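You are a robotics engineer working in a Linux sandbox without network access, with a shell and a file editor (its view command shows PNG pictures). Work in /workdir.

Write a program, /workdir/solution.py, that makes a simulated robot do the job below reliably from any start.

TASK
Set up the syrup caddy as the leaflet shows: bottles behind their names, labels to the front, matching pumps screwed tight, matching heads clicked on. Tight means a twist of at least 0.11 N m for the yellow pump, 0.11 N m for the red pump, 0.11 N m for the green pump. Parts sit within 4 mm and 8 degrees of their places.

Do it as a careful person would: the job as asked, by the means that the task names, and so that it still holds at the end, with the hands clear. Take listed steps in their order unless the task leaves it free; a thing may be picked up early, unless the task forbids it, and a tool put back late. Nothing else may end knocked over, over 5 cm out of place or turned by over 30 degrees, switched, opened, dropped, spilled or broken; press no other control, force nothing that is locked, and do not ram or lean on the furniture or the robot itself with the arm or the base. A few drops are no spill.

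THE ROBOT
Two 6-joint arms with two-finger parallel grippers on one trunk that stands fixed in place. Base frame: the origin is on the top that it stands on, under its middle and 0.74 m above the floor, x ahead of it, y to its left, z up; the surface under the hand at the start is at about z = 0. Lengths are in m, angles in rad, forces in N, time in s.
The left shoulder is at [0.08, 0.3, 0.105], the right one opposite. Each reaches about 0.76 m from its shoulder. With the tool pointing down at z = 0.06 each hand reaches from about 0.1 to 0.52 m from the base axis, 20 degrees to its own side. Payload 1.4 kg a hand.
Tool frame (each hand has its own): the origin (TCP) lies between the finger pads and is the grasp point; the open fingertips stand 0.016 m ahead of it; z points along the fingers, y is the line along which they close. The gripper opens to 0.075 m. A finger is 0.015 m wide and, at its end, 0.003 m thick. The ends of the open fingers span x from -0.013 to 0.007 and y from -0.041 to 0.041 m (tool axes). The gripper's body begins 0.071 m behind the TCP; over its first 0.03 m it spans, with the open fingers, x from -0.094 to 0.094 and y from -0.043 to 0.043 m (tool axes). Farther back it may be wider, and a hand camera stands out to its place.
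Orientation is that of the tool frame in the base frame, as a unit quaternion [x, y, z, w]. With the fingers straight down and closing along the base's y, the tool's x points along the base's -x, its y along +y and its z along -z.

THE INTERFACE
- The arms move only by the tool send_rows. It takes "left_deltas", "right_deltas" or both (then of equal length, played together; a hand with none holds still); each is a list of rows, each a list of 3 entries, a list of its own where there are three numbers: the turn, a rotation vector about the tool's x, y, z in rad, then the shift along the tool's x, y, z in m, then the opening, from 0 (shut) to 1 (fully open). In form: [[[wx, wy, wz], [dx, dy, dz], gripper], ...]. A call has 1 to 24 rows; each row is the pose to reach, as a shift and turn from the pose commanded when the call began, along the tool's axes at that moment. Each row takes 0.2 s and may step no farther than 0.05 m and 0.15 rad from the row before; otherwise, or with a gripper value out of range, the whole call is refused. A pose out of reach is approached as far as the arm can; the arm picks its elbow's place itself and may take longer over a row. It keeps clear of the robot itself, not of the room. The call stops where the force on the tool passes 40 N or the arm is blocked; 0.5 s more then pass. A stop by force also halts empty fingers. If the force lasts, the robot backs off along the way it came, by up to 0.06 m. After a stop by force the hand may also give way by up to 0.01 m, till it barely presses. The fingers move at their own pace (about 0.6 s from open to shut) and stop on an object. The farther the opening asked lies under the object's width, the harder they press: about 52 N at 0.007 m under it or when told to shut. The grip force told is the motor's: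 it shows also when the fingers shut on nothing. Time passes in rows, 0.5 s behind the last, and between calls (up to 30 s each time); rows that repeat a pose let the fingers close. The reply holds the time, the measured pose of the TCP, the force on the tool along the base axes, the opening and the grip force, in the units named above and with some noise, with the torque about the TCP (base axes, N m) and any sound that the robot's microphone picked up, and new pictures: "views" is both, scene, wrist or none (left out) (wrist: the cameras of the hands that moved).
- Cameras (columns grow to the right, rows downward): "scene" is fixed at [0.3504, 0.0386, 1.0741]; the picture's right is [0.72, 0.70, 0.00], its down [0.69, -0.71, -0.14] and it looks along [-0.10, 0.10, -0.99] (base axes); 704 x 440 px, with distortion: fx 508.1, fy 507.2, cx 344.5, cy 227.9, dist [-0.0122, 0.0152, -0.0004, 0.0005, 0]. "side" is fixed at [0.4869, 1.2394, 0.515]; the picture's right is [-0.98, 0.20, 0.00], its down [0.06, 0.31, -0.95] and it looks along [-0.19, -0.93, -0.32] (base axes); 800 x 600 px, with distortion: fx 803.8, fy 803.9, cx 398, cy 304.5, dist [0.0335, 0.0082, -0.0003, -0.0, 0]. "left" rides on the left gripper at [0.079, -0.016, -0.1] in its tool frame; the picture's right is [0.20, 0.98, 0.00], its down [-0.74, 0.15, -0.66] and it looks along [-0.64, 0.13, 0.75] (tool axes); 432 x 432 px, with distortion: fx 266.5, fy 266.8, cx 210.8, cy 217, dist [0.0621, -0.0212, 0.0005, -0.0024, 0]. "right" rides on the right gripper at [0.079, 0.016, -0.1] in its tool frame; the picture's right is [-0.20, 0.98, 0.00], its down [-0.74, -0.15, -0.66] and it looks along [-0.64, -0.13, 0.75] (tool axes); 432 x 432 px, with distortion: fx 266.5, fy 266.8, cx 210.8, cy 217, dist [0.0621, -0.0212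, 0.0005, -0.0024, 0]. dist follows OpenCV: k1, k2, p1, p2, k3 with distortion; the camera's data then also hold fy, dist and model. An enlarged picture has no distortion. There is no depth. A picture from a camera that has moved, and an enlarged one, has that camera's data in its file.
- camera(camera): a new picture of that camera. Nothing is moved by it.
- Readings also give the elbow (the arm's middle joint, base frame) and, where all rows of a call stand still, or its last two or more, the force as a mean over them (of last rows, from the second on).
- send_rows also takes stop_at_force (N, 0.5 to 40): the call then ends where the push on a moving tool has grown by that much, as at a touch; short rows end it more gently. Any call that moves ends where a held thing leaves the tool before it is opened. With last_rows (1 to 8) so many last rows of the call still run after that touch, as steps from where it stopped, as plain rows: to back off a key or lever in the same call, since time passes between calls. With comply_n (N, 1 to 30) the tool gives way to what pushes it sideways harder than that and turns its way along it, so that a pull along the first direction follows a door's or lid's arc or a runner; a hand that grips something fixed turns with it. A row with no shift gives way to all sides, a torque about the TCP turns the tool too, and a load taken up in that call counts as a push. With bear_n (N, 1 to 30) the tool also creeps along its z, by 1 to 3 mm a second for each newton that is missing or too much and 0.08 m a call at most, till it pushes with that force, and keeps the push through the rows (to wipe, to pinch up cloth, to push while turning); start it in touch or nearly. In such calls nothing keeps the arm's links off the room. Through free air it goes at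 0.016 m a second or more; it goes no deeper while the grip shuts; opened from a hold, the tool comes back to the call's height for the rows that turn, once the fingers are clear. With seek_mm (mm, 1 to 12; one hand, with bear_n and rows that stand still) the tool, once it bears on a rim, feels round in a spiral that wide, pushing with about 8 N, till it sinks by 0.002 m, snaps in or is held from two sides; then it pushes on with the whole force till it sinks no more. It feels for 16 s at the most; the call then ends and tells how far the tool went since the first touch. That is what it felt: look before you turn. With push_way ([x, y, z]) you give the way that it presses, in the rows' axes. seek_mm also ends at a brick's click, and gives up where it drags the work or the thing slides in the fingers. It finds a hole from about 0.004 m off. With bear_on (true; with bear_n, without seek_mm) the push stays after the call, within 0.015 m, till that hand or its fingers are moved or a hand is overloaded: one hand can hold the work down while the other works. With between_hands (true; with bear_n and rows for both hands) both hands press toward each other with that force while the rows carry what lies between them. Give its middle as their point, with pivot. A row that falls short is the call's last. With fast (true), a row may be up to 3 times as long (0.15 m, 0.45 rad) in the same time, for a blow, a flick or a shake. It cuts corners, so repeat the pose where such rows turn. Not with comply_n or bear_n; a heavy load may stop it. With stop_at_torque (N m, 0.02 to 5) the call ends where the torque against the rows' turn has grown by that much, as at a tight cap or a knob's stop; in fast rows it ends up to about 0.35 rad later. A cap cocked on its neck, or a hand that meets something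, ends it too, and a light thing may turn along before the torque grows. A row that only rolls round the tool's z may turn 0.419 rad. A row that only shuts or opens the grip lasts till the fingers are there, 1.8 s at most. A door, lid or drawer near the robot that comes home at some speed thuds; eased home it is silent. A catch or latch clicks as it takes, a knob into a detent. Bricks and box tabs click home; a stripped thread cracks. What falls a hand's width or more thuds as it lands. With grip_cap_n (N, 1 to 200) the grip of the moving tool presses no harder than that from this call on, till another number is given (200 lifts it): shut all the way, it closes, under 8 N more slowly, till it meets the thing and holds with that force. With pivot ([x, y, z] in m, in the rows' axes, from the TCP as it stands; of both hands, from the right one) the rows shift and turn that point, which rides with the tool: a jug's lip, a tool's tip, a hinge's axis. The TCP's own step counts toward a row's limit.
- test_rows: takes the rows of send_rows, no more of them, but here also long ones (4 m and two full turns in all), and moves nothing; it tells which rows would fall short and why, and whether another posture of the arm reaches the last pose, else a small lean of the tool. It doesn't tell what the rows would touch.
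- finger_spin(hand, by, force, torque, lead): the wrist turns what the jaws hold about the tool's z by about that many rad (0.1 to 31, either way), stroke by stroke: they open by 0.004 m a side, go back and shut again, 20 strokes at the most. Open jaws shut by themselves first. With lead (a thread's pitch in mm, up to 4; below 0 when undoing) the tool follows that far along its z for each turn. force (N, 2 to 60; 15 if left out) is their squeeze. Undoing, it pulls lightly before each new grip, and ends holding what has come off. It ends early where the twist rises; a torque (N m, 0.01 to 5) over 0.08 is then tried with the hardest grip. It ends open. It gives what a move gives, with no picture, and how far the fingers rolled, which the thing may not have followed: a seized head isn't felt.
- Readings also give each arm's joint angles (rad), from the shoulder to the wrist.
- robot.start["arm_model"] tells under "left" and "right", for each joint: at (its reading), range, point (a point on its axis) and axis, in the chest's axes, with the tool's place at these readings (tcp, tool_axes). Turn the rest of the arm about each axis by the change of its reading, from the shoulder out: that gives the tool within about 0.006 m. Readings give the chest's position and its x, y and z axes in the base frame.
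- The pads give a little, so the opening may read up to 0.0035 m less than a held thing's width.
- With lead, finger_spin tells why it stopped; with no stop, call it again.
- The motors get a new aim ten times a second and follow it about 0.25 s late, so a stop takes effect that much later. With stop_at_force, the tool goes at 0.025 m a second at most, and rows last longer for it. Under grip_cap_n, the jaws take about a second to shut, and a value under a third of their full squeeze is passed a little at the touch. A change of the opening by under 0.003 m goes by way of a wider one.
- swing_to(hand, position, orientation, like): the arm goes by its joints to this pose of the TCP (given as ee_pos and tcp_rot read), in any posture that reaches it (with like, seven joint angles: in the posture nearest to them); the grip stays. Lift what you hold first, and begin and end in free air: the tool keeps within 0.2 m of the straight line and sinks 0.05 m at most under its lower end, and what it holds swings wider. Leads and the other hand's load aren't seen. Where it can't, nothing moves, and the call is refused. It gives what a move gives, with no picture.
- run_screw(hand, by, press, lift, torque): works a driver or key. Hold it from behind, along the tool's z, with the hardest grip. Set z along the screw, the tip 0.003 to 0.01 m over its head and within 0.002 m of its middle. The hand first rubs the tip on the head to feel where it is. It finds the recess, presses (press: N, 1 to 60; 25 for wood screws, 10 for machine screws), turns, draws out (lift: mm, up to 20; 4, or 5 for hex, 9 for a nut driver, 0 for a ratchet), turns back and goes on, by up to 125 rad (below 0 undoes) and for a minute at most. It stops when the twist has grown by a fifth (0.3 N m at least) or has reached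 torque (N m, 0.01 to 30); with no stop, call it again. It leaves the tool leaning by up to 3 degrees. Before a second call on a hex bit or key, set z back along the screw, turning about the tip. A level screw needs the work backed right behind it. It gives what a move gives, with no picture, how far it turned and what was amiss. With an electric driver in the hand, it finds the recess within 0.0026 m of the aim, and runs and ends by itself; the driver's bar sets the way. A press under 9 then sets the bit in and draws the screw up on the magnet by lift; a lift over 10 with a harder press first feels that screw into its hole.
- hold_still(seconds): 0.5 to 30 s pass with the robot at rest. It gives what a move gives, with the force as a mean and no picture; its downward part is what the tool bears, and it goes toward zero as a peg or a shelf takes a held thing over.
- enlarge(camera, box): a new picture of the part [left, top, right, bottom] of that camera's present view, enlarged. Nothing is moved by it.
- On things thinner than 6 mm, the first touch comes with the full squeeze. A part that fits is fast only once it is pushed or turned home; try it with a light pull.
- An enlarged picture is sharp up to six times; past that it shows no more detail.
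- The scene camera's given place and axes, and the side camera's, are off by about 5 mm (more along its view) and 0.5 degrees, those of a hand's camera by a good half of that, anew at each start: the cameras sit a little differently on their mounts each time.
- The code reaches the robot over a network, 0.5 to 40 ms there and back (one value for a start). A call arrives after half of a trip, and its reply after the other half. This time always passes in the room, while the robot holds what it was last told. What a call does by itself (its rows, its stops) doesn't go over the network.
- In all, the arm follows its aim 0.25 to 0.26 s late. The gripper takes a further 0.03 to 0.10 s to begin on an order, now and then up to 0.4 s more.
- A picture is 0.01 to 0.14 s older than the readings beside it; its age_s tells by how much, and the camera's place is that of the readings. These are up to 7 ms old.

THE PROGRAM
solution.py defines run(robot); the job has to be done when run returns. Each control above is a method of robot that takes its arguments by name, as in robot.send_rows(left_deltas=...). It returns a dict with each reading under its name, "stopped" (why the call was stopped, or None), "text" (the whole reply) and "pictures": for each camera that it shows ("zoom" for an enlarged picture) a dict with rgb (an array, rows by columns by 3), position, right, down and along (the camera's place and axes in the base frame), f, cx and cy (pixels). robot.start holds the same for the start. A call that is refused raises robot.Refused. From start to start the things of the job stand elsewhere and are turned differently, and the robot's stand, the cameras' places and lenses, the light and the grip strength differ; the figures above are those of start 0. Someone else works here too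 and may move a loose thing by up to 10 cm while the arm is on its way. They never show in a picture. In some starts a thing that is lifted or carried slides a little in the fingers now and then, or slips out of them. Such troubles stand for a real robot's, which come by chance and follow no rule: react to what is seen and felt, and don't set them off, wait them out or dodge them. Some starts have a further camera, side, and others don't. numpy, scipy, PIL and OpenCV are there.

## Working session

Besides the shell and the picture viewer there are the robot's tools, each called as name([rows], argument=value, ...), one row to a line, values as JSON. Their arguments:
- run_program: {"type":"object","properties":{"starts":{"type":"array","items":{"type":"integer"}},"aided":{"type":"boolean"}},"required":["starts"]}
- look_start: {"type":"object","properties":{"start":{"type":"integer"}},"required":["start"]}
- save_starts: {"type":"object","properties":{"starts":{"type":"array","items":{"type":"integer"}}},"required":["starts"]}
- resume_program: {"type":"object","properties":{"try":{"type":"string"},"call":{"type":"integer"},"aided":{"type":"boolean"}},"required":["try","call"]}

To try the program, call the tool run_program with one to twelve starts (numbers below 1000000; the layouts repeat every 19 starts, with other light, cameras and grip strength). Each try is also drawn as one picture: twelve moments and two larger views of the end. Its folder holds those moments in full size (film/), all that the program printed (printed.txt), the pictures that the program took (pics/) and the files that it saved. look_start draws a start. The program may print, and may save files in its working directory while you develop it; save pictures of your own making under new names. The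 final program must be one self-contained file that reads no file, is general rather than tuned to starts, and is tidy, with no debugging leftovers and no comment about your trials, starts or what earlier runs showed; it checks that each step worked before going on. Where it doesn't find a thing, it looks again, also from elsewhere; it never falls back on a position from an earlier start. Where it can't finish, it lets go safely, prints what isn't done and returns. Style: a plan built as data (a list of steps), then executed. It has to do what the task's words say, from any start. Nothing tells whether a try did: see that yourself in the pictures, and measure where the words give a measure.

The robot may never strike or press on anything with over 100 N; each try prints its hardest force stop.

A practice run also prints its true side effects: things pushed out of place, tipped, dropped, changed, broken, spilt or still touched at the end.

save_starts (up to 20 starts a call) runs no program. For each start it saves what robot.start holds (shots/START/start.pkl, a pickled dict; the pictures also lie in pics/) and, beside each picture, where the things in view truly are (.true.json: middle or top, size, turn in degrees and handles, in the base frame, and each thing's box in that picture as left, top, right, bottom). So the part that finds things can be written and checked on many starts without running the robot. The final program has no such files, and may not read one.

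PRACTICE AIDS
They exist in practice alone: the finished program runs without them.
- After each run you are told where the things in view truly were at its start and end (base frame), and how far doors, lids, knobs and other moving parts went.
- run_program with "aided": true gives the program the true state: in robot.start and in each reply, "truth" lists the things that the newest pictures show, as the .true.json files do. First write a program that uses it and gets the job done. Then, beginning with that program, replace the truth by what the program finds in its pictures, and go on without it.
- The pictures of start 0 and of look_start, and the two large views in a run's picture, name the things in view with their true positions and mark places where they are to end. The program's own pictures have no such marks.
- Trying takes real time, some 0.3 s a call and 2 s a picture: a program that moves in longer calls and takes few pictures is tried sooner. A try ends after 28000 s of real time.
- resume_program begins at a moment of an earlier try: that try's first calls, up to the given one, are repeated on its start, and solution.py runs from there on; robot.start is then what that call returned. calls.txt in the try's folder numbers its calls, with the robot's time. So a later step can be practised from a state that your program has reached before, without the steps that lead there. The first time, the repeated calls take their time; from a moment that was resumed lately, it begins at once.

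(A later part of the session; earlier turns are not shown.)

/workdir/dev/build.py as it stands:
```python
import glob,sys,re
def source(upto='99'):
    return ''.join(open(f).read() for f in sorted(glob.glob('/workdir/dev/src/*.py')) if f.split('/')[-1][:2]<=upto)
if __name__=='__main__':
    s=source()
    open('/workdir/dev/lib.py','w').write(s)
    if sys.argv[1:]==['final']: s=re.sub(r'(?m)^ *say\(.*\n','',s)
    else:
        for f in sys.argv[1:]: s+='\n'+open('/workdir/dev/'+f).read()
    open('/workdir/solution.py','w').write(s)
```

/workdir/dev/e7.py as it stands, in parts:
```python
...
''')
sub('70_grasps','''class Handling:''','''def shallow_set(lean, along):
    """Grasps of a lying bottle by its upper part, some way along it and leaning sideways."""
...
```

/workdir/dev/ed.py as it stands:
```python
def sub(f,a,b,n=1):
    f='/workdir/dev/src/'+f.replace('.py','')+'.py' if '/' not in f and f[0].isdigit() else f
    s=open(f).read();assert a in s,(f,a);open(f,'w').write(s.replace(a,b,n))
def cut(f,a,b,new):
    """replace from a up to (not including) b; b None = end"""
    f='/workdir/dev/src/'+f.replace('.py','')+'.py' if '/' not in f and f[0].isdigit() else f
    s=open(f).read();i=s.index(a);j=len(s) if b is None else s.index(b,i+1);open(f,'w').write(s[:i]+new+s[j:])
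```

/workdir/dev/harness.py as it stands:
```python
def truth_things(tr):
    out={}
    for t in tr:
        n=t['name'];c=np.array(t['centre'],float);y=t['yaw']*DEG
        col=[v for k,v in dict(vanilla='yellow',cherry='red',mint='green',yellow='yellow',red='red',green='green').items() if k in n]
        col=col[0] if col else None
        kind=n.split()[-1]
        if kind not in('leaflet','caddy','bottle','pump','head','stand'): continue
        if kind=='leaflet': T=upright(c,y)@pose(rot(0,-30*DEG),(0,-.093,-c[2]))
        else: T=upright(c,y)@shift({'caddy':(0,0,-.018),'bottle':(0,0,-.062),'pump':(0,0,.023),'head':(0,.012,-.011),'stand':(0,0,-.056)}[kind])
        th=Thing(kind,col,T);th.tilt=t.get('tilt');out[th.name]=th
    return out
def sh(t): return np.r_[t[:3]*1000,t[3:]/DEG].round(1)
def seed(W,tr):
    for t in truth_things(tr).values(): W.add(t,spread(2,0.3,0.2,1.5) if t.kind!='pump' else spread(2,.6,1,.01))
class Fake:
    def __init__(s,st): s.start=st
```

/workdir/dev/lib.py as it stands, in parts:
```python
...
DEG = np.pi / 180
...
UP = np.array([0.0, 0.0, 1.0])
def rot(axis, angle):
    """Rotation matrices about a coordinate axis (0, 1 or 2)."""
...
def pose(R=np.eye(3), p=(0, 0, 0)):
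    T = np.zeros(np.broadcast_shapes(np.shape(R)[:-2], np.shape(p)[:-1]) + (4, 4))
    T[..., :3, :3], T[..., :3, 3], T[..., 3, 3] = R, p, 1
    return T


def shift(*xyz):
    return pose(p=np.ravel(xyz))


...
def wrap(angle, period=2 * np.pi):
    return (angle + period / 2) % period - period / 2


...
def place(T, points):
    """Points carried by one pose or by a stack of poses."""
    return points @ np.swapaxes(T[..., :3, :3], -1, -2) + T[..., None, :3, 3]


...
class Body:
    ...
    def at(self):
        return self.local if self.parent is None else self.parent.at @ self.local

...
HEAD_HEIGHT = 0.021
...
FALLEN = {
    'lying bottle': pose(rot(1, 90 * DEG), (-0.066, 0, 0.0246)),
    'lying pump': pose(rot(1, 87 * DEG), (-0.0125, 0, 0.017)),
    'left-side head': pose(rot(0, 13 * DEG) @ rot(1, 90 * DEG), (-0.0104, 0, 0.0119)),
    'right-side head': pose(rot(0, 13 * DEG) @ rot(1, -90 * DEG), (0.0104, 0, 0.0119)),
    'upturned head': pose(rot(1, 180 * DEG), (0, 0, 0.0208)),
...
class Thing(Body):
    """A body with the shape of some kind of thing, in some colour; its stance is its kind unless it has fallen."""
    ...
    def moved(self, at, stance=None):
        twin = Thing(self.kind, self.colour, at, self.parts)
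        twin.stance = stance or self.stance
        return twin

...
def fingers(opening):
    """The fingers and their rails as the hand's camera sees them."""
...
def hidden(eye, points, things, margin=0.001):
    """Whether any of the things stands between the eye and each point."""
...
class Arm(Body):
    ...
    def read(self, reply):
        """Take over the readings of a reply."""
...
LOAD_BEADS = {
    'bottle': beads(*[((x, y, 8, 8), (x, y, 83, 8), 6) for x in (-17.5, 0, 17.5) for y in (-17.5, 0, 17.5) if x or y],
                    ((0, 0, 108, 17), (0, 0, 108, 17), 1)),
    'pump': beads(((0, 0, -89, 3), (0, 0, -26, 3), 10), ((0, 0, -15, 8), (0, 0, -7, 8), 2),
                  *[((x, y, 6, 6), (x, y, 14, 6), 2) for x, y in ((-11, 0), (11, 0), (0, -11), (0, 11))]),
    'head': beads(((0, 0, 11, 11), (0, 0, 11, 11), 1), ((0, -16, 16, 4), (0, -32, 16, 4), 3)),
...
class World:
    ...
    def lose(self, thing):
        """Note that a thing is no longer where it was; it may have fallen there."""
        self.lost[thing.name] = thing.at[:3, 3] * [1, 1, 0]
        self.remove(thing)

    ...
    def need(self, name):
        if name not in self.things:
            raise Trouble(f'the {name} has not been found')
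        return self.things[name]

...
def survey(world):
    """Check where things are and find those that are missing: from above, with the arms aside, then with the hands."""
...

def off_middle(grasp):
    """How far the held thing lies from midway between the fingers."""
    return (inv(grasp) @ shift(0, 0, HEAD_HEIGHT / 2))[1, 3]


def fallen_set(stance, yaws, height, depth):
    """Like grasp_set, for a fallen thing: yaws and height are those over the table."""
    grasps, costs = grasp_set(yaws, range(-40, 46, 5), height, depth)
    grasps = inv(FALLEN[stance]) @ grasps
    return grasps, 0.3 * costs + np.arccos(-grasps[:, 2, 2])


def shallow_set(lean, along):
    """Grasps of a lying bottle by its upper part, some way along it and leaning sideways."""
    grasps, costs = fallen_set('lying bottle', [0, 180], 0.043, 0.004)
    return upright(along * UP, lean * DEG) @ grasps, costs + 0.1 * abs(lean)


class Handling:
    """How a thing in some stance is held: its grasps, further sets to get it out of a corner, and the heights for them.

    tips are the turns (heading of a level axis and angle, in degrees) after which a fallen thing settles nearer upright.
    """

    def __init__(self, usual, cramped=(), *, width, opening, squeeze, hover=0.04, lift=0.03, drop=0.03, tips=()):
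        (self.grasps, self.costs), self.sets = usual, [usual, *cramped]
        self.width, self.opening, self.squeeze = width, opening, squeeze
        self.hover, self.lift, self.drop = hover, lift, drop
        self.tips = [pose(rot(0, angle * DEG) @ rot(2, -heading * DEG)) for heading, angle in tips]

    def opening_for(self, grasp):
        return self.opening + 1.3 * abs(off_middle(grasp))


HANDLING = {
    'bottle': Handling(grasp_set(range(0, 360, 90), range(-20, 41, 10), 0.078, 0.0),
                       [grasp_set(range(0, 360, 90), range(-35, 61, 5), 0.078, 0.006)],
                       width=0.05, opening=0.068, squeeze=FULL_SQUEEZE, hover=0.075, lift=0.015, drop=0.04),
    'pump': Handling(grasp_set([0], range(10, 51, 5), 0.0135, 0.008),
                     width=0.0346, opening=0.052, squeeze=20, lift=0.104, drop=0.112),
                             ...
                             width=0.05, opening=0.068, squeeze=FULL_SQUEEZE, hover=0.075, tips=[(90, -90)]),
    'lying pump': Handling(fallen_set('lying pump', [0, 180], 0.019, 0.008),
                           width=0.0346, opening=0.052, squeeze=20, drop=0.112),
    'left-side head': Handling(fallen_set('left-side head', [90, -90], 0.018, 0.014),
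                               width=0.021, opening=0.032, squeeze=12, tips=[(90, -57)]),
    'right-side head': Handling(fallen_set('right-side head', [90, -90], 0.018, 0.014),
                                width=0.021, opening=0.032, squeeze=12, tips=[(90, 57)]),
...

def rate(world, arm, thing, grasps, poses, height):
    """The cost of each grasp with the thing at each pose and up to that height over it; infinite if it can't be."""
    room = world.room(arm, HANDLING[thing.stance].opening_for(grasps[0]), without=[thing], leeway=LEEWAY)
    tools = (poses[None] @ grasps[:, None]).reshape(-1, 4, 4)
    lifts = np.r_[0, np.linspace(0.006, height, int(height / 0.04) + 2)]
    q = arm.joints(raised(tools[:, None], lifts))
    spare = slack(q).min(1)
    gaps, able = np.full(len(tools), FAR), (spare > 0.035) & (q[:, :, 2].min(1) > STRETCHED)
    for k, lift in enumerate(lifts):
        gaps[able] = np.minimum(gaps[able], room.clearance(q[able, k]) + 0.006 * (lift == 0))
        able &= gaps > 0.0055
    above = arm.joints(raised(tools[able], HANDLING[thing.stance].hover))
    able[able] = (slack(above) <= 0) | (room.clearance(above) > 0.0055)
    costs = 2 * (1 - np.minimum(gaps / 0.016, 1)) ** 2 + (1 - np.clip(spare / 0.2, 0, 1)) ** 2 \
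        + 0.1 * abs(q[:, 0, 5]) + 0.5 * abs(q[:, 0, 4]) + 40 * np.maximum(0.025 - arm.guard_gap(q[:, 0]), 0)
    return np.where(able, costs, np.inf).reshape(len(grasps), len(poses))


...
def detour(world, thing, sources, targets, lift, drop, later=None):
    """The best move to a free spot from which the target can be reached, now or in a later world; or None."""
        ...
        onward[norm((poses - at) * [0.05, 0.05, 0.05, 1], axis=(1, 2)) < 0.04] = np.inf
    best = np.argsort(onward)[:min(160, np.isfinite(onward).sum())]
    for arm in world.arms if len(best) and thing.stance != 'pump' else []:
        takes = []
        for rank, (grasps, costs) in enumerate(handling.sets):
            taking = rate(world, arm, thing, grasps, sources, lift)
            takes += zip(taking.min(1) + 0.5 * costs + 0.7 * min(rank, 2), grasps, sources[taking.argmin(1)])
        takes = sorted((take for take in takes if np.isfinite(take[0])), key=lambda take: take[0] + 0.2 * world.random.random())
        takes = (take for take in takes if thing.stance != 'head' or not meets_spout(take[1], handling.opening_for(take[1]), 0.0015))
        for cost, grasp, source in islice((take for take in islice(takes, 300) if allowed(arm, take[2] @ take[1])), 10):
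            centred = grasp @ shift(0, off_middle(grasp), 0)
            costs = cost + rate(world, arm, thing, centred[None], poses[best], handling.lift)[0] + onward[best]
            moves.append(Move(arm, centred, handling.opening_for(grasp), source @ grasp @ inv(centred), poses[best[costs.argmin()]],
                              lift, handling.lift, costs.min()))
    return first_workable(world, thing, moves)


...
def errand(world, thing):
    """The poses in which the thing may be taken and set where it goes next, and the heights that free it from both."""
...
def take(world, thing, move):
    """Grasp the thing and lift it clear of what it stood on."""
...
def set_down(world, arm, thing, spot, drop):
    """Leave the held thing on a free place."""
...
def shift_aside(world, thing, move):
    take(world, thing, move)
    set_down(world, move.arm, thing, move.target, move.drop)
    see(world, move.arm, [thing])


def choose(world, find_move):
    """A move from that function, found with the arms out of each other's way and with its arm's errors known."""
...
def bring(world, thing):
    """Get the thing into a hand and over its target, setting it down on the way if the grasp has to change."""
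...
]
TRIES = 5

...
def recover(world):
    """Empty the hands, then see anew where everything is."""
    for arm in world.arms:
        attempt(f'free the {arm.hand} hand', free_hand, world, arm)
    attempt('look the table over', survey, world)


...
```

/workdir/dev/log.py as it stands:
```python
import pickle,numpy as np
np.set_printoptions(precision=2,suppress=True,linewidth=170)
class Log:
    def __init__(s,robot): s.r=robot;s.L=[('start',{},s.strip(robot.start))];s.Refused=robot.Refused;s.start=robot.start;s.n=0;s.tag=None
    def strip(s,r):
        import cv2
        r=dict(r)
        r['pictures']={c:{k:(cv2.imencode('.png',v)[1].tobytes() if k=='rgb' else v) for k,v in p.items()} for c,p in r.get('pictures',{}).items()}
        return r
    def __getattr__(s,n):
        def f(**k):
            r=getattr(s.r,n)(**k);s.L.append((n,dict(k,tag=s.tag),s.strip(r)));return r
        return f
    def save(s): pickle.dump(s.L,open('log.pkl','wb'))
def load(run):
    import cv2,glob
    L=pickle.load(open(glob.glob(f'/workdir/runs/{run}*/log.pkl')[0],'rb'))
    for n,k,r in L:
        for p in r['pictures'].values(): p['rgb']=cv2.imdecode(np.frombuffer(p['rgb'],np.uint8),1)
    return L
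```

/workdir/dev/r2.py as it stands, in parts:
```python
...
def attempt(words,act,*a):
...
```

```bash
cd /workdir/dev; python3 - <<'E'
from ed import *
cut('70_grasps','def off_middle(grasp):','def fallen_set','')
sub('70_grasps','''class Handling:
''','''def skew_set(stance, yaws, height, along=0.0):
    """Grasps of a lying pump or head from odd headings, in which the fingers come down beside its tube or spout."""
    grasps, costs = fallen_set(stance, yaws, height, 0.0135)
    grasps, rest, jaws = shift(0, 0, along) @ grasps, FALLEN[stance], fingers(0.038)
    core = place(rest, LOAD_BEADS[stance.split()[-1]][:, :3])
    clear = [not hidden(-10 * UP, core, [Thing('fingers', local=rest @ grasp, parts=jaws)], 0.004).any() for grasp in grasps]
    return grasps[clear], costs[clear]


def side_sets(stance):
    """Further grasps of a head on its side: askew by its ends, or across its foot."""
    return [skew_set(stance, np.array([90, -90]) + skew, 0.018) for skew in (15, -15, 30, -30)] \\
        + [skew_set(stance, np.array([0, 180]) + skew, 0.012, -0.007) for skew in (0, 15, -15)]


class Handling:
''')
cut('70_grasps','\n    def opening_for(self, grasp):','\n\nHANDLING = {','')
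sub('70_grasps',"""0.019, 0.008),
                           width""","""0.019, 0.008),
                           [skew_set('lying pump', np.array([0, 180]) + skew, 0.018) for skew in (18, -18, 35, -35)],
                           width""")
sub('70_grasps',"fallen_set('left-side head', [90, -90], 0.018, 0.014),","fallen_set('left-side head', [90, -90], 0.018, 0.014), side_sets('left-side head'),")
sub('70_grasps',"fallen_set('right-side head', [90, -90], 0.018, 0.014),","fallen_set('right-side head', [90, -90], 0.018, 0.014), side_sets('right-side head'),")
sub('70_grasps','''def rate(world''','''def off_middle(grasp):
    """How far the held thing lies from midway between the fingers."""
    return (inv(grasp) @ shift(0, 0, HEAD_HEIGHT / 2))[1, 3]


def off_square(thing, grasp):
    """By what angle a lying thing is askew between the fingers."""
    x, y = (thing.rest() @ grasp)[:2, 1]
    return wrap(np.arctan2(y, x), np.pi / 2) if abs(thing.rest()[2, 2]) < 0.5 else 0.0


def opening_for(thing, grasp):
    return HANDLING[thing.stance].opening + 1.3 * abs(off_middle(grasp)) + 0.018 * abs(off_square(thing, grasp))


def once_shut(thing, grasp):
    """The grasp as it is when the closing fingers have turned the thing square and slid it to their middle."""
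    grasp = inv(thing.rest()) @ pose(rot(2, -off_square(thing, grasp))) @ thing.rest() @ grasp
    return grasp @ shift(0, off_middle(grasp), 0)


def rate(world''')
sub('70_grasps','HANDLING[thing.stance].opening_for(grasps[0])','opening_for(thing, grasps[0])')
sub('70_grasps','handling.opening_for(take[1])','opening_for(thing, take[1])')
sub('70_grasps','centred = grasp @ shift(0, off_middle(grasp), 0)','centred = once_shut(thing, grasp)')
sub('70_grasps','handling.opening_for(grasp)','opening_for(thing, grasp)')
E
grep -n opening_for src/*; python3 build.py log.py harness.py r2.py; python3 - <<'E'
def say(*a):pass
import time;t=time.time()
exec(open('/workdir/dev/lib.py').read());print(time.time()-t)
for s,h in HANDLING.items():
    th=Thing(s.split()[-1],'red',np.eye(4)).moved(np.eye(4),s)
    print(s,[(len(g),round(opening_for(th,g[0])*1e3),round(off_square(th,g[0])/DEG)) for g,c in h.sets if len(g)],[len(g) for g,c in h.sets].count(0))
E
OMP_NUM_THREADS=1 python3 q6.py 'lying pump' 'left-side head' 'right-side head'; grep -l "lying p 0.[7-9]" ../runs/*/say.txt
```

```text
src/70_grasps.py:113:def opening_for(thing, grasp):
src/70_grasps.py:125:    room = world.room(arm, opening_for(thing, grasps[0]), without=[thing], leeway=LEEWAY)
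src/70_grasps.py:206:        takes = (take for take in takes if thing.stance != 'head' or not meets_spout(take[1], opening_for(thing, take[1]), 0.0015))
src/70_grasps.py:210:            moves.append(Move(arm, centred, opening_for(thing, grasp), source @ grasp @ inv(centred), poses[best[costs.argmin()]],
0.9283361434936523
bottle [(28, 68, 0), (80, 68, 0)] 0
pump [(9, 52, 0)] 0
head [(100, 44, 0), (1827, 44, 0), (1827, 53, 0), (1827, 53, 0), (1827, 61, 0), (1827, 61, 0), (1827, 44, 0), (1827, 53, 0), (1827, 53, 0), (1827, 61, 0), (1827, 61, 0), (1827, 44, 0), (1827, 53, 0), (1827, 53, 0), (1827, 61, 0), (1827, 61, 0)] 0
lying bottle [(36, 68, 0), (36, 68, 0), (36, 68, 0), (36, 68, 0), (36, 68, 0), (36, 68, 0), (36, 68, 0), (36, 68, 0), (36, 68, 0), (36, 68, 0), (36, 68, 0), (36, 68, 0), (36, 68, 0), (36, 68, 0), (36, 68, 0), (36, 68, 0)] 0
lying pump [(36, 52, 0), (36, 58, 18), (36, 58, -18), (33, 64, 35), (33, 64, -35)] 0
left-side head [(36, 32, 0), (36, 37, 15), (36, 37, -15), (36, 42, 30), (36, 42, -30), (30, 32, 0), (9, 39, 15), (34, 39, -15)] 0
right-side head [(36, 32, 0), (36, 37, 15), (36, 37, -15), (36, 42, 30), (36, 42, -30), (30, 32, 0), (34, 39, 15), (9, 39, -15)] 0
upturned head [(72, 44, 0), (648, 44, 0)] 0
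('040_start165', 'lying pump') usual 0.78 cramped 0.15 none 0.07
('040_start164', 'lying pump') usual 0.69 cramped 0.17 none 0.14
('040_start139', 'lying pump') usual 0.53 cramped 0.20 none 0.28
('040_start165', 'left-side head') usual 0.49 cramped 0.38 none 0.14
('040_start164', 'left-side head') usual 0.57 cramped 0.30 none 0.12
('040_start139', 'left-side head') usual 0.53 cramped 0.25 none 0.23
('040_start165', 'right-side head') usual 0.51 cramped 0.39 none 0.10
('040_start164', 'right-side head') usual 0.59 cramped 0.30 none 0.11
('040_start139', 'right-side head') usual 0.55 cramped 0.25 none 0.20
../runs/028_start38/say.txt
../runs/028_start82/say.txt
../runs/029_start101/say.txt
../runs/029_start39/say.txt
../runs/029_start45/say.txt
```

```bash
cd /workdir/dev; for r in 028_start38 029_start101 029_start39 029_start45; do echo $r; grep -n -A3 "lying p 0.[7-9]" ../runs/$r/say.txt | cut -c1-150 | head -8; done
cat > r9.py <<'E'
_run8=run
class Again:
    def __init__(s,r):
        s.r=r;s.start=dict(r.start,pictures={c:r.camera(camera=c)['pictures'][c] for c in('scene','left','right')})
    def __getattr__(s,n): return getattr(s.r,n)
_execute=execute
def forced(W,name,k):
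    t=W.need(name);h=HANDLING[t.stance];sets=h.sets;h.sets=[sets[k]]
    try: m=choose(W,lambda:detour(W,t,*errand(W,t)))
    finally: h.sets=sets
    if not m: print('set',k,'no move');return
    print('set',k,t.stance,m.arm.hand,(t.at[:3,3]*1e3).round(),'->',(m.target[:3,3]*1e3).round(),round(m.opening*1e3),len(W.robot.L))
    shift_aside(W,t,m);print('   ok')
def to_side(W,name):
    t=W.need(name)
    if t.stance=='upturned head':
        m=bring(W,t);set_down(W,m.arm,t,m.target,m.drop);W.lose(t);survey(W)
    print('now',W.need(name).stance)
def execute(W,plan):
    W.lost[NAME]=np.array(SPOT)
    _execute(W,[s for s in plan if s.stage in (0,1,2)])
    if 'head' in NAME and not attempt('side',to_side,W,NAME): recover(W)
    for k in range(1,len(HANDLING[W.need(NAME).stance].sets)):
        if not attempt('forced %d'%k,forced,W,NAME,k): recover(W)
    if 'head' in NAME: attempt('upright',free_head,W,NAME)
    return []
def run(robot): _run8(Again(robot))
E
echo "NAME,SPOT='yellow head',[.13,-.24,0]" > rn.py; python3 build.py log.py harness.py r2.py r9.py rn.py
```

```text
028_start38
38: search red pump lying p 0.77 [141 183 17];
39- #95 [1.5 0.3 -1.7] s95 yp84 yh89 f96 | rh[0.93 0.94 0.94] d[-0.3 0.7 -0 -0 0 -0.2] e[-6.6 2.2 -0.4 0.3]
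40- #98 [0.4 0.2 0 ] s87 yp78 yh91 f98 | rh[0.95 0.95] d[-0.1 -0 -0.1 0 0 0 ] e[-6.7 2.2 -0.4 0.3]
41- #103 [-0.2 0 -0.6] s88 yp89 yh94 f82 | rh[0.86 0.89 0.89 0.77] d[-0.3 0.4 -0.5 -0 0.1 0.2] e[-7.1 3.1 -2.4 0.1]
029_start101
56: search green pump lying p 0.78 [176 -193 16];
57- #130 [-0.1 2.5 1.2] s82 yp98 f97 | gh[0.01 0.01 0.01 0.01 0.01 0.01 0.01] d[0.2 -0.2 0 0 -0 -0 ] e[87.3 20 0.1 -15.2]
58- #132 [0.6 0.8 -0.6] s88 yp98 f98 | gh[0.01 0.01 0.01 0.01 0.01 0.00 0.01] d[0.2 -0 0 0 0 0 ] e[87.5 20 0.1 -15.2]
59-TOPPLE TROUBLE the green head is not where it was thought to be
--
256: search green pump lying p 0.82 [173 -198 17];
257- #1049 [0.4 0.4 0.5] f98 | gp[0.87 0.87 0.89 0.77] d[-0.9 -1.7 -0.2 0.5 0.7 0.6] e[-20.7 19.5 -21.4 -73.1]
258- #1052 [0.2 -0.1 0.3] f100 | gp[0.88 0.89 0.89 0.89] d[-0.1 0 -0.1 -0.2 0.3 -0 ] e[-20.9 19.5 -21.5 -72.8]
029_start39
56: search green pump lying p 0.85 [256 -306 17];
57- #132 [1.4 -0.7 -1.8] rh93 f98 | gh[0.90 0.91] d[-0.4 0.3 0.1 -0 -0 -0.5] e[-2.4 -2 -0 -0.7]
58- #135 [0.6 1.9 -1 ] f98 | gh[0.85 0.84 0.84 0.55 0.67] d[-0.3 -0.2 0 -0 0.1 -0 ] e[-2.7 -2.2 -0 -0.7]
59- #142 [-0 -0 0] f79 | gh[0.77 0.77 0.78 0.74 0.77 0.71 0.61] d[0 -0.2 -0.2 0.2 0 -0.6] e[-3.7 -1.9 1.2 -0.6]
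--
252: search green pump lying p 0.71 [255 -307 17];
253- label green bottle bottle [nan nan nan nan] -46
254- #624 [0.6 0.6 0.4] c50 rh100 gb72 f98 | gp[0.79 0.79 0.77 0.77] d[-0.3 0.4 0.3 -0.3 -0.2 -0.2] e[-3.6 -23.2 -20.4 68.9]
029_start45
349: search green pump lying p 0.87 [172 218 17];
350-TROUBLE no hand can take the green pump to its place
351- search leaflet leaflet 0.83 [484 -42 0];
352-STEP put the green pump into its bottle 853
```

resume_program(try="040_start165", call=603, aided=true)

```text
start 165: the program ran to its end; ended at 1329 s after 422 calls; force stops 0; side effects: none; picture: runs/041_start165/film.png
truly, at the start (base frame, m): small vanilla bottle middle [0.461, 0.224, 0.062], turned 54.0 degrees; small cherry bottle middle [0.398, 0.124, 0.062], turned -46.0 degrees; small mint bottle middle [0.495, 0.395, 0.062], turned -120.0 degrees; yellow pump middle [0.225, -0.07, 0.089], turned -127.0 degrees; yellow pump head middle [0.164, 0.114, 0.011], turned -56.0 degrees; red pump middle [0.3, 0.028, 0.089], turned -127.0 degrees; red pump head middle [0.067, 0.049, 0.011], turned -117.0 degrees; green pump middle [0.262, -0.021, 0.089], turned -127.0 degrees; green pump head middle [0.124, 0.002, 0.011], turned 77.0 degrees; syrup caddy middle [0.315, 0.216, 0.018], turned -135.0 degrees; syrup leaflet middle [0.463, -0.088, 0.133], turned -136.0 degrees; pump stand middle [0.262, -0.021, 0.056], turned -127.0 degrees
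truly, at the end (base frame, m): small vanilla bottle middle [0.378, 0.279, 0.071], turned -138.0 degrees; small cherry bottle middle [0.315, 0.216, 0.071], turned -138.0 degrees; small mint bottle middle [0.251, 0.152, 0.071], turned -138.0 degrees; yellow pump middle [0.378, 0.279, 0.096], turned -63.0 degrees; yellow pump head middle [0.15, 0.091, 0.011], turned -154.0 degrees; red pump middle [0.315, 0.216, 0.096], turned -93.0 degrees; red pump head middle [0.275, 0.373, 0.011], turned -60.0 degrees; green pump middle [0.251, 0.152, 0.096], turned -123.0 degrees; green pump head middle [0.124, 0.002, 0.011], turned 77.0 degrees; syrup leaflet middle [0.463, -0.088, 0.133], turned -136.0 degrees; pump stand middle [0.262, -0.021, 0.056], turned -127.0 degrees
Could not find everything: the green bottle has not been found. 97
Could not side: the right arm was stopped: stopped in row 11 (right hand): the held thing left the tool; the commanded pose is now the measured one. 193
set 1 upturned head right [ 196. -217.   21.] -> [ 175. -180.   21.] 44 245
   ok
Could not upright: the right arm was stopped: stopped in row 7 (right hand): the held thing left the tool; the commanded pose is now the measured one. 417
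The caddy is set up.
```

```bash
cd /workdir/dev; grep -v "^ label\|^ stroke\|^ fingers\|^ print" ../runs/041_start165/say.txt | cut -c1-200 | awk '/STEP side/{f=1} f' | sed 's/^ \(#[0-9]*\).*| /\1 /' | head -70
cat > q2.py <<'E'
from log import *
import sys
L=load(sys.argv[1])
for i in range(int(sys.argv[2]),min(len(L),int(sys.argv[3]))):
    n,k,r=L[i]
    if n=='send_rows':
        h='left' if 'left_deltas' in k else 'right'
        if r[h+'_finger_force']>2 or r['stopped'] or 'grip_cap_n' in k: print(i,h,len(k[h+'_deltas']),r[h+'_ee_pos'],r[h+'_opening'],r[h+'_finger_force'],r['t'],r['stopped'] or '',[l for l in r['text'].split('\n') if l.startswith('heard')])
E
python3 q2.py 041_start165 100 500
```

```text
STEP side 152
#180 yh[0.16 0.95 0.94 0.93] d[-4.9 -2 0.2 -1 0.8 1.2] e[-14.1 21.9 20.9 -1.6]
#183 yh[0.97 0.97 0.97 0.97] d[-0.4 -0 -0.1 -0 0 0 ] e[-14.4 21.9 20.8 -1.6]
#191 yh[0.96 0.90 0.98 0.94] d[-0.5 0.2 -0.2 0.4 -0 -0.2] e[-13.4 21.1 21.3 -2.1]
TROUBLE the right arm was stopped: stopped in row 11 (right hand): the held thing left the tool; the commanded pose is now the measured one
STEP free the left hand 193
STEP free the right hand 193
STEP look the table over 195
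 search leaflet leaflet 0.85 [390 -19 -0];
 search yellow head head 0.81 [198 -216 -0]; left-si 0.57 [189 -211 12];
#206 
 search yellow head head 0.59 [196 -217 1]; left-si 0.46 [180 -210 12]; right-s 0.52 [206 -221 13]; upturne 0.92 [196 -217 21];
STEP forced 1 209
#248 yh[0.94 0.93 0.92 0.92] d[-0.5 -1 -0.3 -0.3 -0.3 -0.2] e[1.6 19.3 20.7 -0.6]
#251 yh[0.85 0.84 0.84] d[-0.4 0.2 -0.2 -0.1 0.1 -0.1] e[1.2 19.4 20.5 -0.5]
#256 yh[0.84 0.85 0.85 0.85] d[-0.1 0.1 0.2 0 0.1 0.5] e[2.3 19.7 20.5 0.6]
#259 yh[0.87 0.90 0.90] d[-0.1 -0.1 0.1 -0.1 0 -0.1] e[-29 12.2 20.4 -1 ]
#266 yh[0.94 0.94 0.94] d[-0.1 -0.1 -0 0 -0 -0.1] e[-29.6 11.8 20.8 0 ]
STEP upright 267
#375 yh[0.70 0.94] d[-2.1 1.6 0.3 0.4 0.4 1 ] e[-31.7 13.4 21.1 -0.3]
#378 yh[0.89 0.88 0.88 0.76] d[0.2 0 0.4 -0.1 -0.2 0 ] e[-31.5 13.4 21.5 -0.4]
#383 yh[0.84 0.86 0.86 0.83] d[-2.4 0.1 -2.2 -0.4 -0.4 -1.3] e[-30.4 12.3 22 0.2]
#386 yh[0.81 0.83 0.83 0.83] d[0.3 -0.1 -0.4 0.6 -0 2.4] e[-17.6 20.5 21 -0.9]
#393 yh[0.95 0.96 0.96 0.96] d[0.2 0.7 0.1 0.1 0 1.7] e[-18 20 20.9 -0 ]
#410 yh[0.58 0.96 0.96] d[-6 1.2 -1.6 -1.4 0.3 -2.2] e[-24 21.2 19.3 -1.5]
#413 yh[0.83 0.96] d[1.2 -1 -0.6 1.2 -0 -0 ] e[-22.8 20.2 18.8 0.5]
TROUBLE the right arm was stopped: stopped in row 7 (right hand): the held thing left the tool; the commanded pose is now the measured one
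STEP park the left arm 417
STEP park the right arm 417
188 right 1 [0.1388, -0.2464, 0.0268] 0.0228 14.2 1162.1  []
189 right 7 [0.1381, -0.2472, 0.0562] 0.0228 13.9 1164.1  []
192 right 11 [0.2191, -0.2209, 0.0584] 0.017 0.0 1167.2 stopped in row 11 (right hand): the held thing left the tool; the commanded pose is now the measured one []
193 right 1 [0.2191, -0.2207, 0.0584] 0.035 0.1 1168.2  []
253 right 1 [0.2027, -0.2131, 0.032] 0.0231 14.1 1218.7  []
254 right 7 [0.2024, -0.2153, 0.0606] 0.0231 15.0 1220.6  []
257 right 20 [0.1835, -0.1741, 0.0649] 0.0231 14.8 1225.6  []
260 right 5 [0.1824, -0.1753, 0.0633] 0.0231 14.1 1227.5  []
261 right 5 [0.1836, -0.1743, 0.0646] 0.0231 14.6 1229.0  []
262 right 9 [0.1832, -0.1749, 0.0338] 0.0231 14.4 1231.4  []
263 right 1 [0.1831, -0.1754, 0.0329] 0.044 0.2 1232.3  []
380 left 1 [0.1782, -0.1828, 0.0292] 0.0233 14.5 1278.6  []
381 left 7 [0.1785, -0.1829, 0.0566] 0.0233 14.9 1280.5  []
384 left 24 [0.1507, 0.0965, 0.0593] 0.0233 14.8 1286.4  []
387 left 5 [0.1472, 0.0998, 0.0554] 0.0233 14.8 1288.3  []
388 left 5 [0.1452, 0.0994, 0.0555] 0.0233 14.9 1289.8  []
389 left 9 [0.1446, 0.0996, 0.0246] 0.0233 15.6 1292.2  []
390 left 1 [0.1449, 0.0996, 0.0248] 0.0444 0.1 1293.9  []
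415 right 1 [0.1369, 0.1029, 0.0336] 0.0235 14.3 1319.8  []
416 right 7 [0.1369, 0.1026, 0.059] 0.0146 0.0 1322.1 stopped in row 7 (right hand): the held thing left the tool; the commanded pose is now the measured one []
```

```bash
cd /workdir/dev; grep -n -E "(left-si|right-s) 0.[89]" ../runs/0[23]*/say.txt | cut -c1-190 | head; grep -n -B3 -A3 "lying p 0.87" ../runs/029_start45/say.txt | cut -c1-150; grep -n -B6 "lying p 0.85" ../runs/029_start39/say.txt | cut -c1-150;  sed -n 105,128p ../runs/029_start39/calls.txt | tr '\n' ';'; cat ../runs/029_start45/printed.txt | cut -c1-150
```

```text
../runs/028_start38/say.txt:46: search red head head 0.63 [479 126 0]; left-si 0.98 [489 126 12]; right-s 0.61 [489 126 12]; upturne 0.65 [478 125 20];
../runs/028_start82/say.txt:327: search red head head 0.99 red pump [167 272 19]; left-si 0.75 [226 277 12]; right-s 0.86 [247 273 12]; upturne 0.61 [237 275 22];
../runs/028_start82/say.txt:365: search red head head 0.54 [122 314 0]; left-si 0.92 [133 317 12]; right-s 0.68 [127 304 12]; upturne 0.47 [122 313 20];
../runs/029_start39/say.txt:75: search green head head 0.51 [114 117 -0]; left-si 0.95 [123 121 12]; right-s 0.63 [103 116 12]; upturne 0.51 [114 117 21];
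../runs/029_start39/say.txt:78: search green head head 0.46 [114 119 -0]; left-si 0.86 [125 121 12]; right-s 0.59 [125 121 12]; upturne 0.38 [114 121 21];
../runs/029_start45/say.txt:84: search green head head 0.51 [381 359 -0]; left-si 0.99 [380 348 12]; right-s 0.66 [379 368 12]; upturne 0.46 [379 359 21];
../runs/029_start45/say.txt:167: search green head head 0.28 [376 354 0]; left-si 0.85 [379 347 12]; right-s 0.55 [377 366 12]; upturne 0.40 [378 356 21];
../runs/030_start139/say.txt:306: search green head head 0.58 [164 -172 -0]; left-si 0.63 [167 -160 12]; right-s 0.97 [167 -160 12]; upturne 0.44 [161 -175 21];
../runs/030_start139/say.txt:309: search green head head 0.47 [163 -172 -0]; left-si 0.62 [166 -160 12]; right-s 0.99 [166 -160 12]; upturne 0.43 [162 -172 21];
346- label red bottle bottle [0.68 nan nan nan] -136
347- label yellow bottle bottle [nan nan nan nan] -136
348- #840 [0.1 -0.5 0.2] c76 rb73 yb46 rh92 yh99 gp92 gh42 gb12 f68 | 
349: search green pump lying p 0.87 [172 218 17];
350-TROUBLE no hand can take the green pump to its place
351- search leaflet leaflet 0.83 [484 -42 0];
352-STEP put the green pump into its bottle 853
50- search green pump
51- label red bottle bottle [nan nan 0 nan] 17
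52- label yellow bottle bottle [nan -0.02 nan nan] 86
53- #121 [0.4 -0.2 1.5] c95 rb77 yb73 gh99 yh67 f43 | 
54- search green pump
55- #125 [0.3 -0.3 0.1] c90 s89 yp75 rh100 yh100 f97 | 
56: search green pump lying p 0.85 [256 -306 17];
105 187.7 s send_rows;106 187.7 s camera;107 187.8 s enlarge;108 187.8 s enlarge;109 187.8 s enlarge;110 187.9 s enlarge;111 187.9 s enlarge;112 188.0 s enlarge;113 188.0 s enlarge;114 201.4 s send_rows;115 203.5 s send_rows;116 203.5 s camera;117 203.7 s camera;118 214.3 s send_rows;119 217.8 s send_rows;120 223.2 s send_rows;121 223.2 s camera;122 223.5 s camera;123 234.9 s send_rows;124 239.2 s send_rows;125 239.2 s camera;126 239.4 s camera;127 246.8 s test_rows;128 246.8 s test_rows;Could not get the yellow head within reach: there is no clear way for the yellow head. 307
Could not get the red head within reach: the green pump has not been found. 375
Could not stand the green bottle behind its name: the green bottle is not where it was thought to be. 565
Could not put the green pump into its bottle: no hand can take the green pump to its place. 844
Could not put the green pump into its bottle: no hand can take the green pump to its place. 853
Could not put the green pump into its bottle: no hand can take the green pump to its place. 862
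Could not put the green pump into its bottle: no hand can take the green pump to its place. 871
Could not put the green pump into its bottle: no hand can take the green pump to its place. 880
Could not click the yellow head on: the yellow head does not sit right. 924
Not done: put the green pump into its bottle; screw the green pump tight; click the green head on.
```

```bash
cd /workdir/dev; sed -n 70,82p ../runs/029_start39/say.txt | cut -c1-120; python3 - <<'E'
from ed import *
sub('90_plan','TRIES = 5','TRIES = 8')
cut('/workdir/dev/r9.py','def execute(W,plan)','def run(robot)','''def execute(W,plan):
    W.lost.update({n:np.array(p) for n,p in SPOTS.items()})
    _execute(W,[s for s in plan if s.stage in (0,1,2)])
    for name in SPOTS:
        for k in range(1,len(HANDLING[W.need(name).stance].sets)):
            if not attempt('forced %d'%k,forced,W,name,k): recover(W)
    return []
''')
E
echo "SPOTS={'green head':[.12,.12,0],'green pump':[.25,-.3,0]}" > rn.py; python3 build.py log.py harness.py r2.py r9.py rn.py
```

```text
 #168 [-0.2 0.3 0.1] s71 f97 | gh[0.82 0.82 0.82 0.82] d[-0.1 0.1 -0 0 -0.1 -0.1] e[19.5 -10.4 21.1 0.5]
 #173 [-0.8 0.2 -1.2] s60 f80 | gh[0.70 0.66 0.73 0.73] d[-1.1 0.2 -0.5 0.1 0.1 0.2] e[19.2 -10.5 21.9 -0.8]
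 label yellow bottle bottle [nan nan nan nan] 87
 #178 [1.9 1.1 0 ] yb75 gb28 f74 | gh[0.88 0.84 0.73 0.89] d[0.1 0 -0.3 -0.2 -0.2 0 ] e[20.4 -9.3 10.5 30.9]
 search leaflet leaflet 0.92 [493 7 -0];
 search green head head 0.51 [114 117 -0]; left-si 0.95 [123 121 12]; right-s 0.63 [103 116 12]; upturne 0.51 [114 117 2
 label red bottle bottle [nan nan nan nan] 17
 #194 [0.7 -1 1 ] c100 rb58 yb17 gb74 gp50 gh90 f78 | 
 search green head head 0.46 [114 119 -0]; left-si 0.86 [125 121 12]; right-s 0.59 [125 121 12]; upturne 0.38 [114 121 2
 #202 [0.1 -0.7 -0.2] gb38 f99 | gh[0.97 0.97 0.97 0.97] d[0.1 1.8 0.1 0.4 -0.9 0.4] e[0.3 -10.6 14.1 -58.9]
 #205 [-0.1 -0 -0.2] gb26 f89 | gh[0.86 0.92 0.89 0.89] d[0.1 -0.1 0.1 0.6 0.1 -0.1] e[0.4 -10.6 14.1 -59.5]
 #210 [0 0 0] gb41 f82 | gh[0.93 0.93 0.93 0.93] d[0.3 0.2 -0.3 0.3 -0.2 -0 ] e[1.3 -9.8 13.7 -61.3]
 label red bottle bottle [nan nan -0 nan] 17
```

resume_program(try="029_start39", call=192, aided=true)

```text
start 39: the program ran to its end; ended at 3399 s after 1805 calls; force stops 0; side effects: none; picture: runs/042_start39/film.png
truly, at the start (base frame, m): small vanilla bottle middle [0.118, -0.078, 0.062], turned -7.0 degrees; small cherry bottle middle [0.279, -0.014, 0.062], turned 17.0 degrees; small mint bottle middle [0.129, 0.062, 0.062], turned 86.0 degrees; yellow pump middle [0.583, -0.22, 0.089], turned -28.0 degrees; yellow pump head middle [0.41, -0.309, 0.011], turned -41.0 degrees; red pump middle [0.474, -0.161, 0.089], turned -28.0 degrees; red pump head middle [0.34, -0.372, 0.011], turned -14.0 degrees; green pump middle [0.528, -0.19, 0.089], turned -28.0 degrees; green pump head middle [0.44, -0.454, 0.011], turned -2.0 degrees; pump stand middle [0.528, -0.19, 0.056],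 turned -28.0 degrees; syrup caddy middle [0.279, -0.18, 0.018], turned -45.0 degrees; syrup leaflet middle [0.562, 0.076, 0.133], turned -45.0 degrees
truly, at the end (base frame, m): small vanilla bottle middle [0.118, -0.078, 0.062], turned -7.0 degrees; small cherry bottle middle [0.279, -0.014, 0.062], turned 17.0 degrees; small mint bottle middle [0.212, 0.212, 0.025], turned -118.0 degrees; yellow pump middle [0.583, -0.22, 0.089], turned -28.0 degrees; yellow pump head middle [0.41, -0.309, 0.011], turned -41.0 degrees; red pump middle [0.474, -0.161, 0.089], turned -28.0 degrees; red pump head middle [0.34, -0.372, 0.011], turned -14.0 degrees; green pump middle [0.258, -0.283, 0.015], turned -174.0 degrees; green pump head middle [0.188, 0.13, 0.011], turned 35.0 degrees; syrup leaflet middle [0.562, 0.076, 0.133], turned -45.0 degrees
tle has not been found. 982
set 1 left-side head left [123. 121.  13.] -> [184. 105.  12.] 37 1108
   ok
set 2 left-side head left [184. 106.  12.] -> [219. 140.  12.] 37 1152
Could not forced 2: the left arm was stopped: stopped in row 8 (left hand): the held thing left the tool; the commanded pose is now the measured one. 1165
Could not forced 3: list index out of range. 1226
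Traceback (most recent call last):
  File "solution.py", line 2552, in attempt
    try: act(*a)
         ~~~^^^^
  File "solution.py", line 2578, in forced
    t=W.need(name);h=HANDLING[t.stance];sets=h.sets;h.sets=[sets[k]]
                                                            ~~~~^^^
IndexError: list index out of range

Could not forced 4: list index out of range. 1298
Traceback (most recent call last):
  File "solution.py", line 2552, in attempt
    try: act(*a)
         ~~~^^^^
  File "solution.py", line 2578, in forced
    t=W.need(name);h=HANDLING[t.stance];sets=h.sets;h.sets=[sets[k]]
                                                            ~~~~^^^
IndexError: list index out of range

Could not forced 5: list index out of range. 1372
Traceback (most recent call last):
  File "solution.py", line 2552, in attempt
    try: act(*a)
         ~~~^^^^
  File "solution.py", line 2578, in forced
    t=W.need(name);h=HANDLING[t.stance];sets=h.sets;h.sets=[sets[k]]
                                                            ~~~~^^^
IndexError: list index out of range

Could not forced 6: list index out of range. 1431
Traceback (most recent call last):
  File "solution.py", line 2552, in attempt
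    try: act(*a)
         ~~~^^^^
  File "solution.py", line 2578, in forced
    t=W.need(name);h=HANDLING[t.stance];sets=h.sets;h.sets=[sets[k]]
                                                            ~~~~^^^
IndexError: list index out of range

Could not forced 7: list index out of range. 1490
Traceback (most recent call last):
  File "solution.py", line 2552, in attempt
    try: act(*a)
         ~~~^^^^
  File "solution.py", line 2578, in forced
    t=W.need(name);h=HANDLING[t.stance];sets=h.sets;h.sets=[sets[k]]
                                                            ~~~~^^^
IndexError: list index out of range

Could not forced 1: the green bottle has not been found. 1551
Could not forced 2: the green bottle has not been found. 1617
Could not forced 3: the green bottle has not been found. 1681
Could not forced 4: the green bottle has not been found. 1737
The caddy is set up.
```

```bash
cd /workdir/dev; grep -v "^ label\|^ stroke\|^ fingers\|^ print" ../runs/042_start39/say.txt | cut -c1-200 | awk '/STEP forced 1/{f=1} /forced 3/{f=0} f' | sed 's/^ \(#[0-9]*\).*| /\1 /' | grep -v "^#[0-9]* $\|search green bottle" | head -30; timeout 500 python3 - <<'E'
import pickle
L=pickle.load(open('/workdir/runs/042_start39/log.pkl','rb'))
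for i in range(1108,1170):
    n,k,r=L[i]
    if n=='send_rows':
        h='left' if 'left_deltas' in k else 'right'
        if r[h+'_finger_force']>2 or r['stopped'] or 'grip_cap_n' in k: print(i,h,len(k[h+'_deltas']),r[h+'_ee_pos'],r[h+'_opening'],r[h+'_finger_force'],r['t'],r['stopped'] or '')
E
grep -h "left the tool" ../runs/0[23]*/printed.txt | wc -l; grep "left the tool" ../runs/0[234]*/printed.txt | sed 's/printed.txt:Could not//; s/the [a-z]* arm was stopped: stopped in//; s/(.*one\.//; s/..\/runs\///' | cut -c1-100
```

```text
STEP forced 1 1051
#1112 gh[0.88 0.90 0.89 0.88] d[0.1 0 0.1 0.2 -0.2 -0.3] e[-2 -11.9 14.7 -60 ]
#1115 gh[0.86 0.89 0.85 0.85] d[0 -0 0 -0.2 0.3 -0.1] e[-2 -11.9 14.7 -60.1]
#1120 gh[0.95 0.95 0.97 0.94] d[0.5 -0 -0.2 0.3 -1 -0.1] e[1.6 -9 13.8 -56.2]
#1123 gh[0.95 0.95 0.96 0.95] d[0 0 -0.1 0.1 0.4 -0 ] e[3 -9.2 14.5 -59.5]
#1130 gh[0.94 0.95 0.95 0.95] d[-0.4 0.6 0 0 -0 0.4] e[3.2 -10.2 13.9 -59.3]
STEP forced 2 1131
#1154 gh[0.96 0.96 0.97] d[-0.4 -0.3 0.1 0 -0 -0 ] e[2.8 -10.5 14 -59.3]
#1157 gh[0.93 0.93 0.93 0.93] d[0.1 -0 0 0 -0 -0 ] e[2.8 -10.6 14 -59.3]
#1163 gh[0.93 0.93 0.93 0.93] d[-0.3 0.1 -0.2 -0.2 4.5 0.2] e[0.6 -10.4 13.8 -61.7]
TROUBLE the left arm was stopped: stopped in row 8 (left hand): the held thing left the tool; the commanded pose is now the measured one
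STEP free the left hand 1165
STEP free the right hand 1167
STEP look the table over 1167
 search leaflet leaflet 0.91 [492 5 -0];
 search green head head 0.80 [192 120 0]; left-si 0.65 [203 122 12]; right-s 0.61 [186 112 12]; upturne 0.86 [192 119 20];
 search green head head 0.86 [193 119 0]; left-si 0.45 [209 213 12]; right-s 0.43 [202 220 12]; upturne 0.96 [193 119 21];
STEP forced 1 1551
TROUBLE the green bottle has not been found
STEP free the left hand 1551
STEP free the right hand 1551
STEP look the table over 1552
 search leaflet leaflet 0.92 [492 5 -0];
STEP forced 2 1617
TROUBLE the green bottle has not been found
STEP free the left hand 1617
STEP free the right hand 1617
STEP look the table over 1617
 search leaflet leaflet 0.92 [492 5 -0];
1117 left 1 [0.1162, 0.1213, 0.033] 0.0205 13.5 2278.4 
1118 left 7 [0.1152, 0.1222, 0.0599] 0.0205 13.7 2280.3 
1121 left 8 [0.1793, 0.1003, 0.0638] 0.0205 13.3 2282.7 
1124 left 5 [0.1802, 0.0994, 0.0624] 0.0205 13.9 2284.5 
1125 left 5 [0.1787, 0.1011, 0.062] 0.0205 13.5 2286.0 
1126 left 9 [0.1783, 0.1007, 0.0323] 0.0205 13.1 2288.3 
1127 left 1 [0.1781, 0.1012, 0.0326] 0.0315 0.0 2289.7 
1160 left 1 [0.1787, 0.1016, 0.0321] 0.0205 11.2 2304.4 
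1161 left 7 [0.1793, 0.1016, 0.0613] 0.0205 11.6 2306.3 
1164 left 8 [0.2093, 0.1361, 0.0613] 0.0141 0.1 2308.9 stopped in row 8 (left hand): the held thing left the tool; the commanded pose is now the measured one
1165 left 1 [0.2092, 0.1359, 0.0613] 0.0327 0.1 2309.6 
11
022_start54/ click the green head on:  row 18  448
022_start55/ stand the red bottle behind its name:  row 12  140
024_start54/ get the yellow head within reach:  row 10  100
025_start69/ stand the yellow bottle behind its name:  row 9  39
029_start101/ stand the green bottle behind its name:  row 24  749
029_start39/ stand the green bottle behind its name:  row 9  321
030_start139/ click the green head on:  row 10  593
031_start122/ get the red head within reach:  row 5  236
032_start133/ stand the green bottle behind its name:  row 16  207
035_start153/ stand the red bottle behind its name:  row 12  83
035_start157/ click the green head on:  row 11  644
040_start139/ stand the yellow bottle behind its name:  row 1  358
040_start165/ get the yellow head within reach:  row 16  593
041_start165/ side:  row 11  193
041_start165/ upright:  row 7  417
042_start39/ forced 2:  row 8  1165
```

```bash
cd /workdir/dev; python3 - <<'E'
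from ed import *
cut('/workdir/dev/r9.py','def execute(W,plan)','def run(robot)','''def execute(W,plan):
    W.lost.update({n:np.array(p) for n,p in SPOTS.items()})
    _execute(W,[s for s in plan if s.stage in (0,1,2)])
    for name,ks in (('green pump',(3,4,1)),('green head',(6,7,5))):
        for k in ks:
            if not attempt('forced %d'%k,forced,W,name,k):
                recover(W);break
    return []
TRIES=1
''')
E
echo "SPOTS={'green head':[.12,.12,0],'green pump':[.25,-.3,0],'green bottle':[.21,.21,0]}" > rn.py; python3 build.py log.py harness.py r2.py r9.py rn.py
```

```text
(no output)
```

resume_program(try="029_start39", call=192, aided=true)

```text
start 39: the program ran to its end; ended at 581 s after 171 calls; force stops 0; side effects: none; picture: runs/043_start39/film.png
truly, at the start (base frame, m): small vanilla bottle middle [0.118, -0.078, 0.062], turned -7.0 degrees; small cherry bottle middle [0.279, -0.014, 0.062], turned 17.0 degrees; small mint bottle middle [0.129, 0.062, 0.062], turned 86.0 degrees; yellow pump middle [0.583, -0.22, 0.089], turned -28.0 degrees; yellow pump head middle [0.41, -0.309, 0.011], turned -41.0 degrees; red pump middle [0.474, -0.161, 0.089], turned -28.0 degrees; red pump head middle [0.34, -0.372, 0.011], turned -14.0 degrees; green pump middle [0.528, -0.19, 0.089], turned -28.0 degrees; green pump head middle [0.44, -0.454, 0.011], turned -2.0 degrees; pump stand middle [0.528, -0.19, 0.056], turned -28.0 degrees; syrup caddy middle [0.279, -0.18, 0.018], turned -45.0 degrees; syrup leaflet middle [0.562, 0.076, 0.133], turned -45.0 degrees
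truly, at the end (base frame, m): small vanilla bottle middle [0.118, -0.078, 0.062], turned -7.0 degrees; small cherry bottle middle [0.279, -0.014, 0.062], turned 17.0 degrees; small mint bottle middle [0.208, 0.206, 0.025], turned -119.0 degrees; yellow pump middle [0.583, -0.22, 0.089], turned -28.0 degrees; yellow pump head middle [0.41, -0.309, 0.011], turned -41.0 degrees; red pump middle [0.474, -0.161, 0.089], turned -28.0 degrees; red pump head middle [0.34, -0.372, 0.011], turned -14.0 degrees; green pump middle [0.256, -0.284, 0.016], turned -176.0 degrees; green pump head middle [0.15, 0.055, 0.011], turned 86.0 degrees; syrup leaflet middle [0.562, 0.076, 0.133], turned -45.0 degrees
set 3 lying pump right [ 255. -305.   17.] -> [ 204. -344.   17.] 64 64
Could not forced 3: the fingers missed the green pump. 72
set 6 left-side head left [124. 122.  12.] -> [170.  74.  12.] 39 93
   ok
set 7 left-side head left [170.  74.  12.] -> [145.  74.  12.] 39 139
Could not forced 7: the left arm was stopped: stopped in row 6 (left hand): the held thing left the tool; the commanded pose is now the measured one. 151
The caddy is set up.
```

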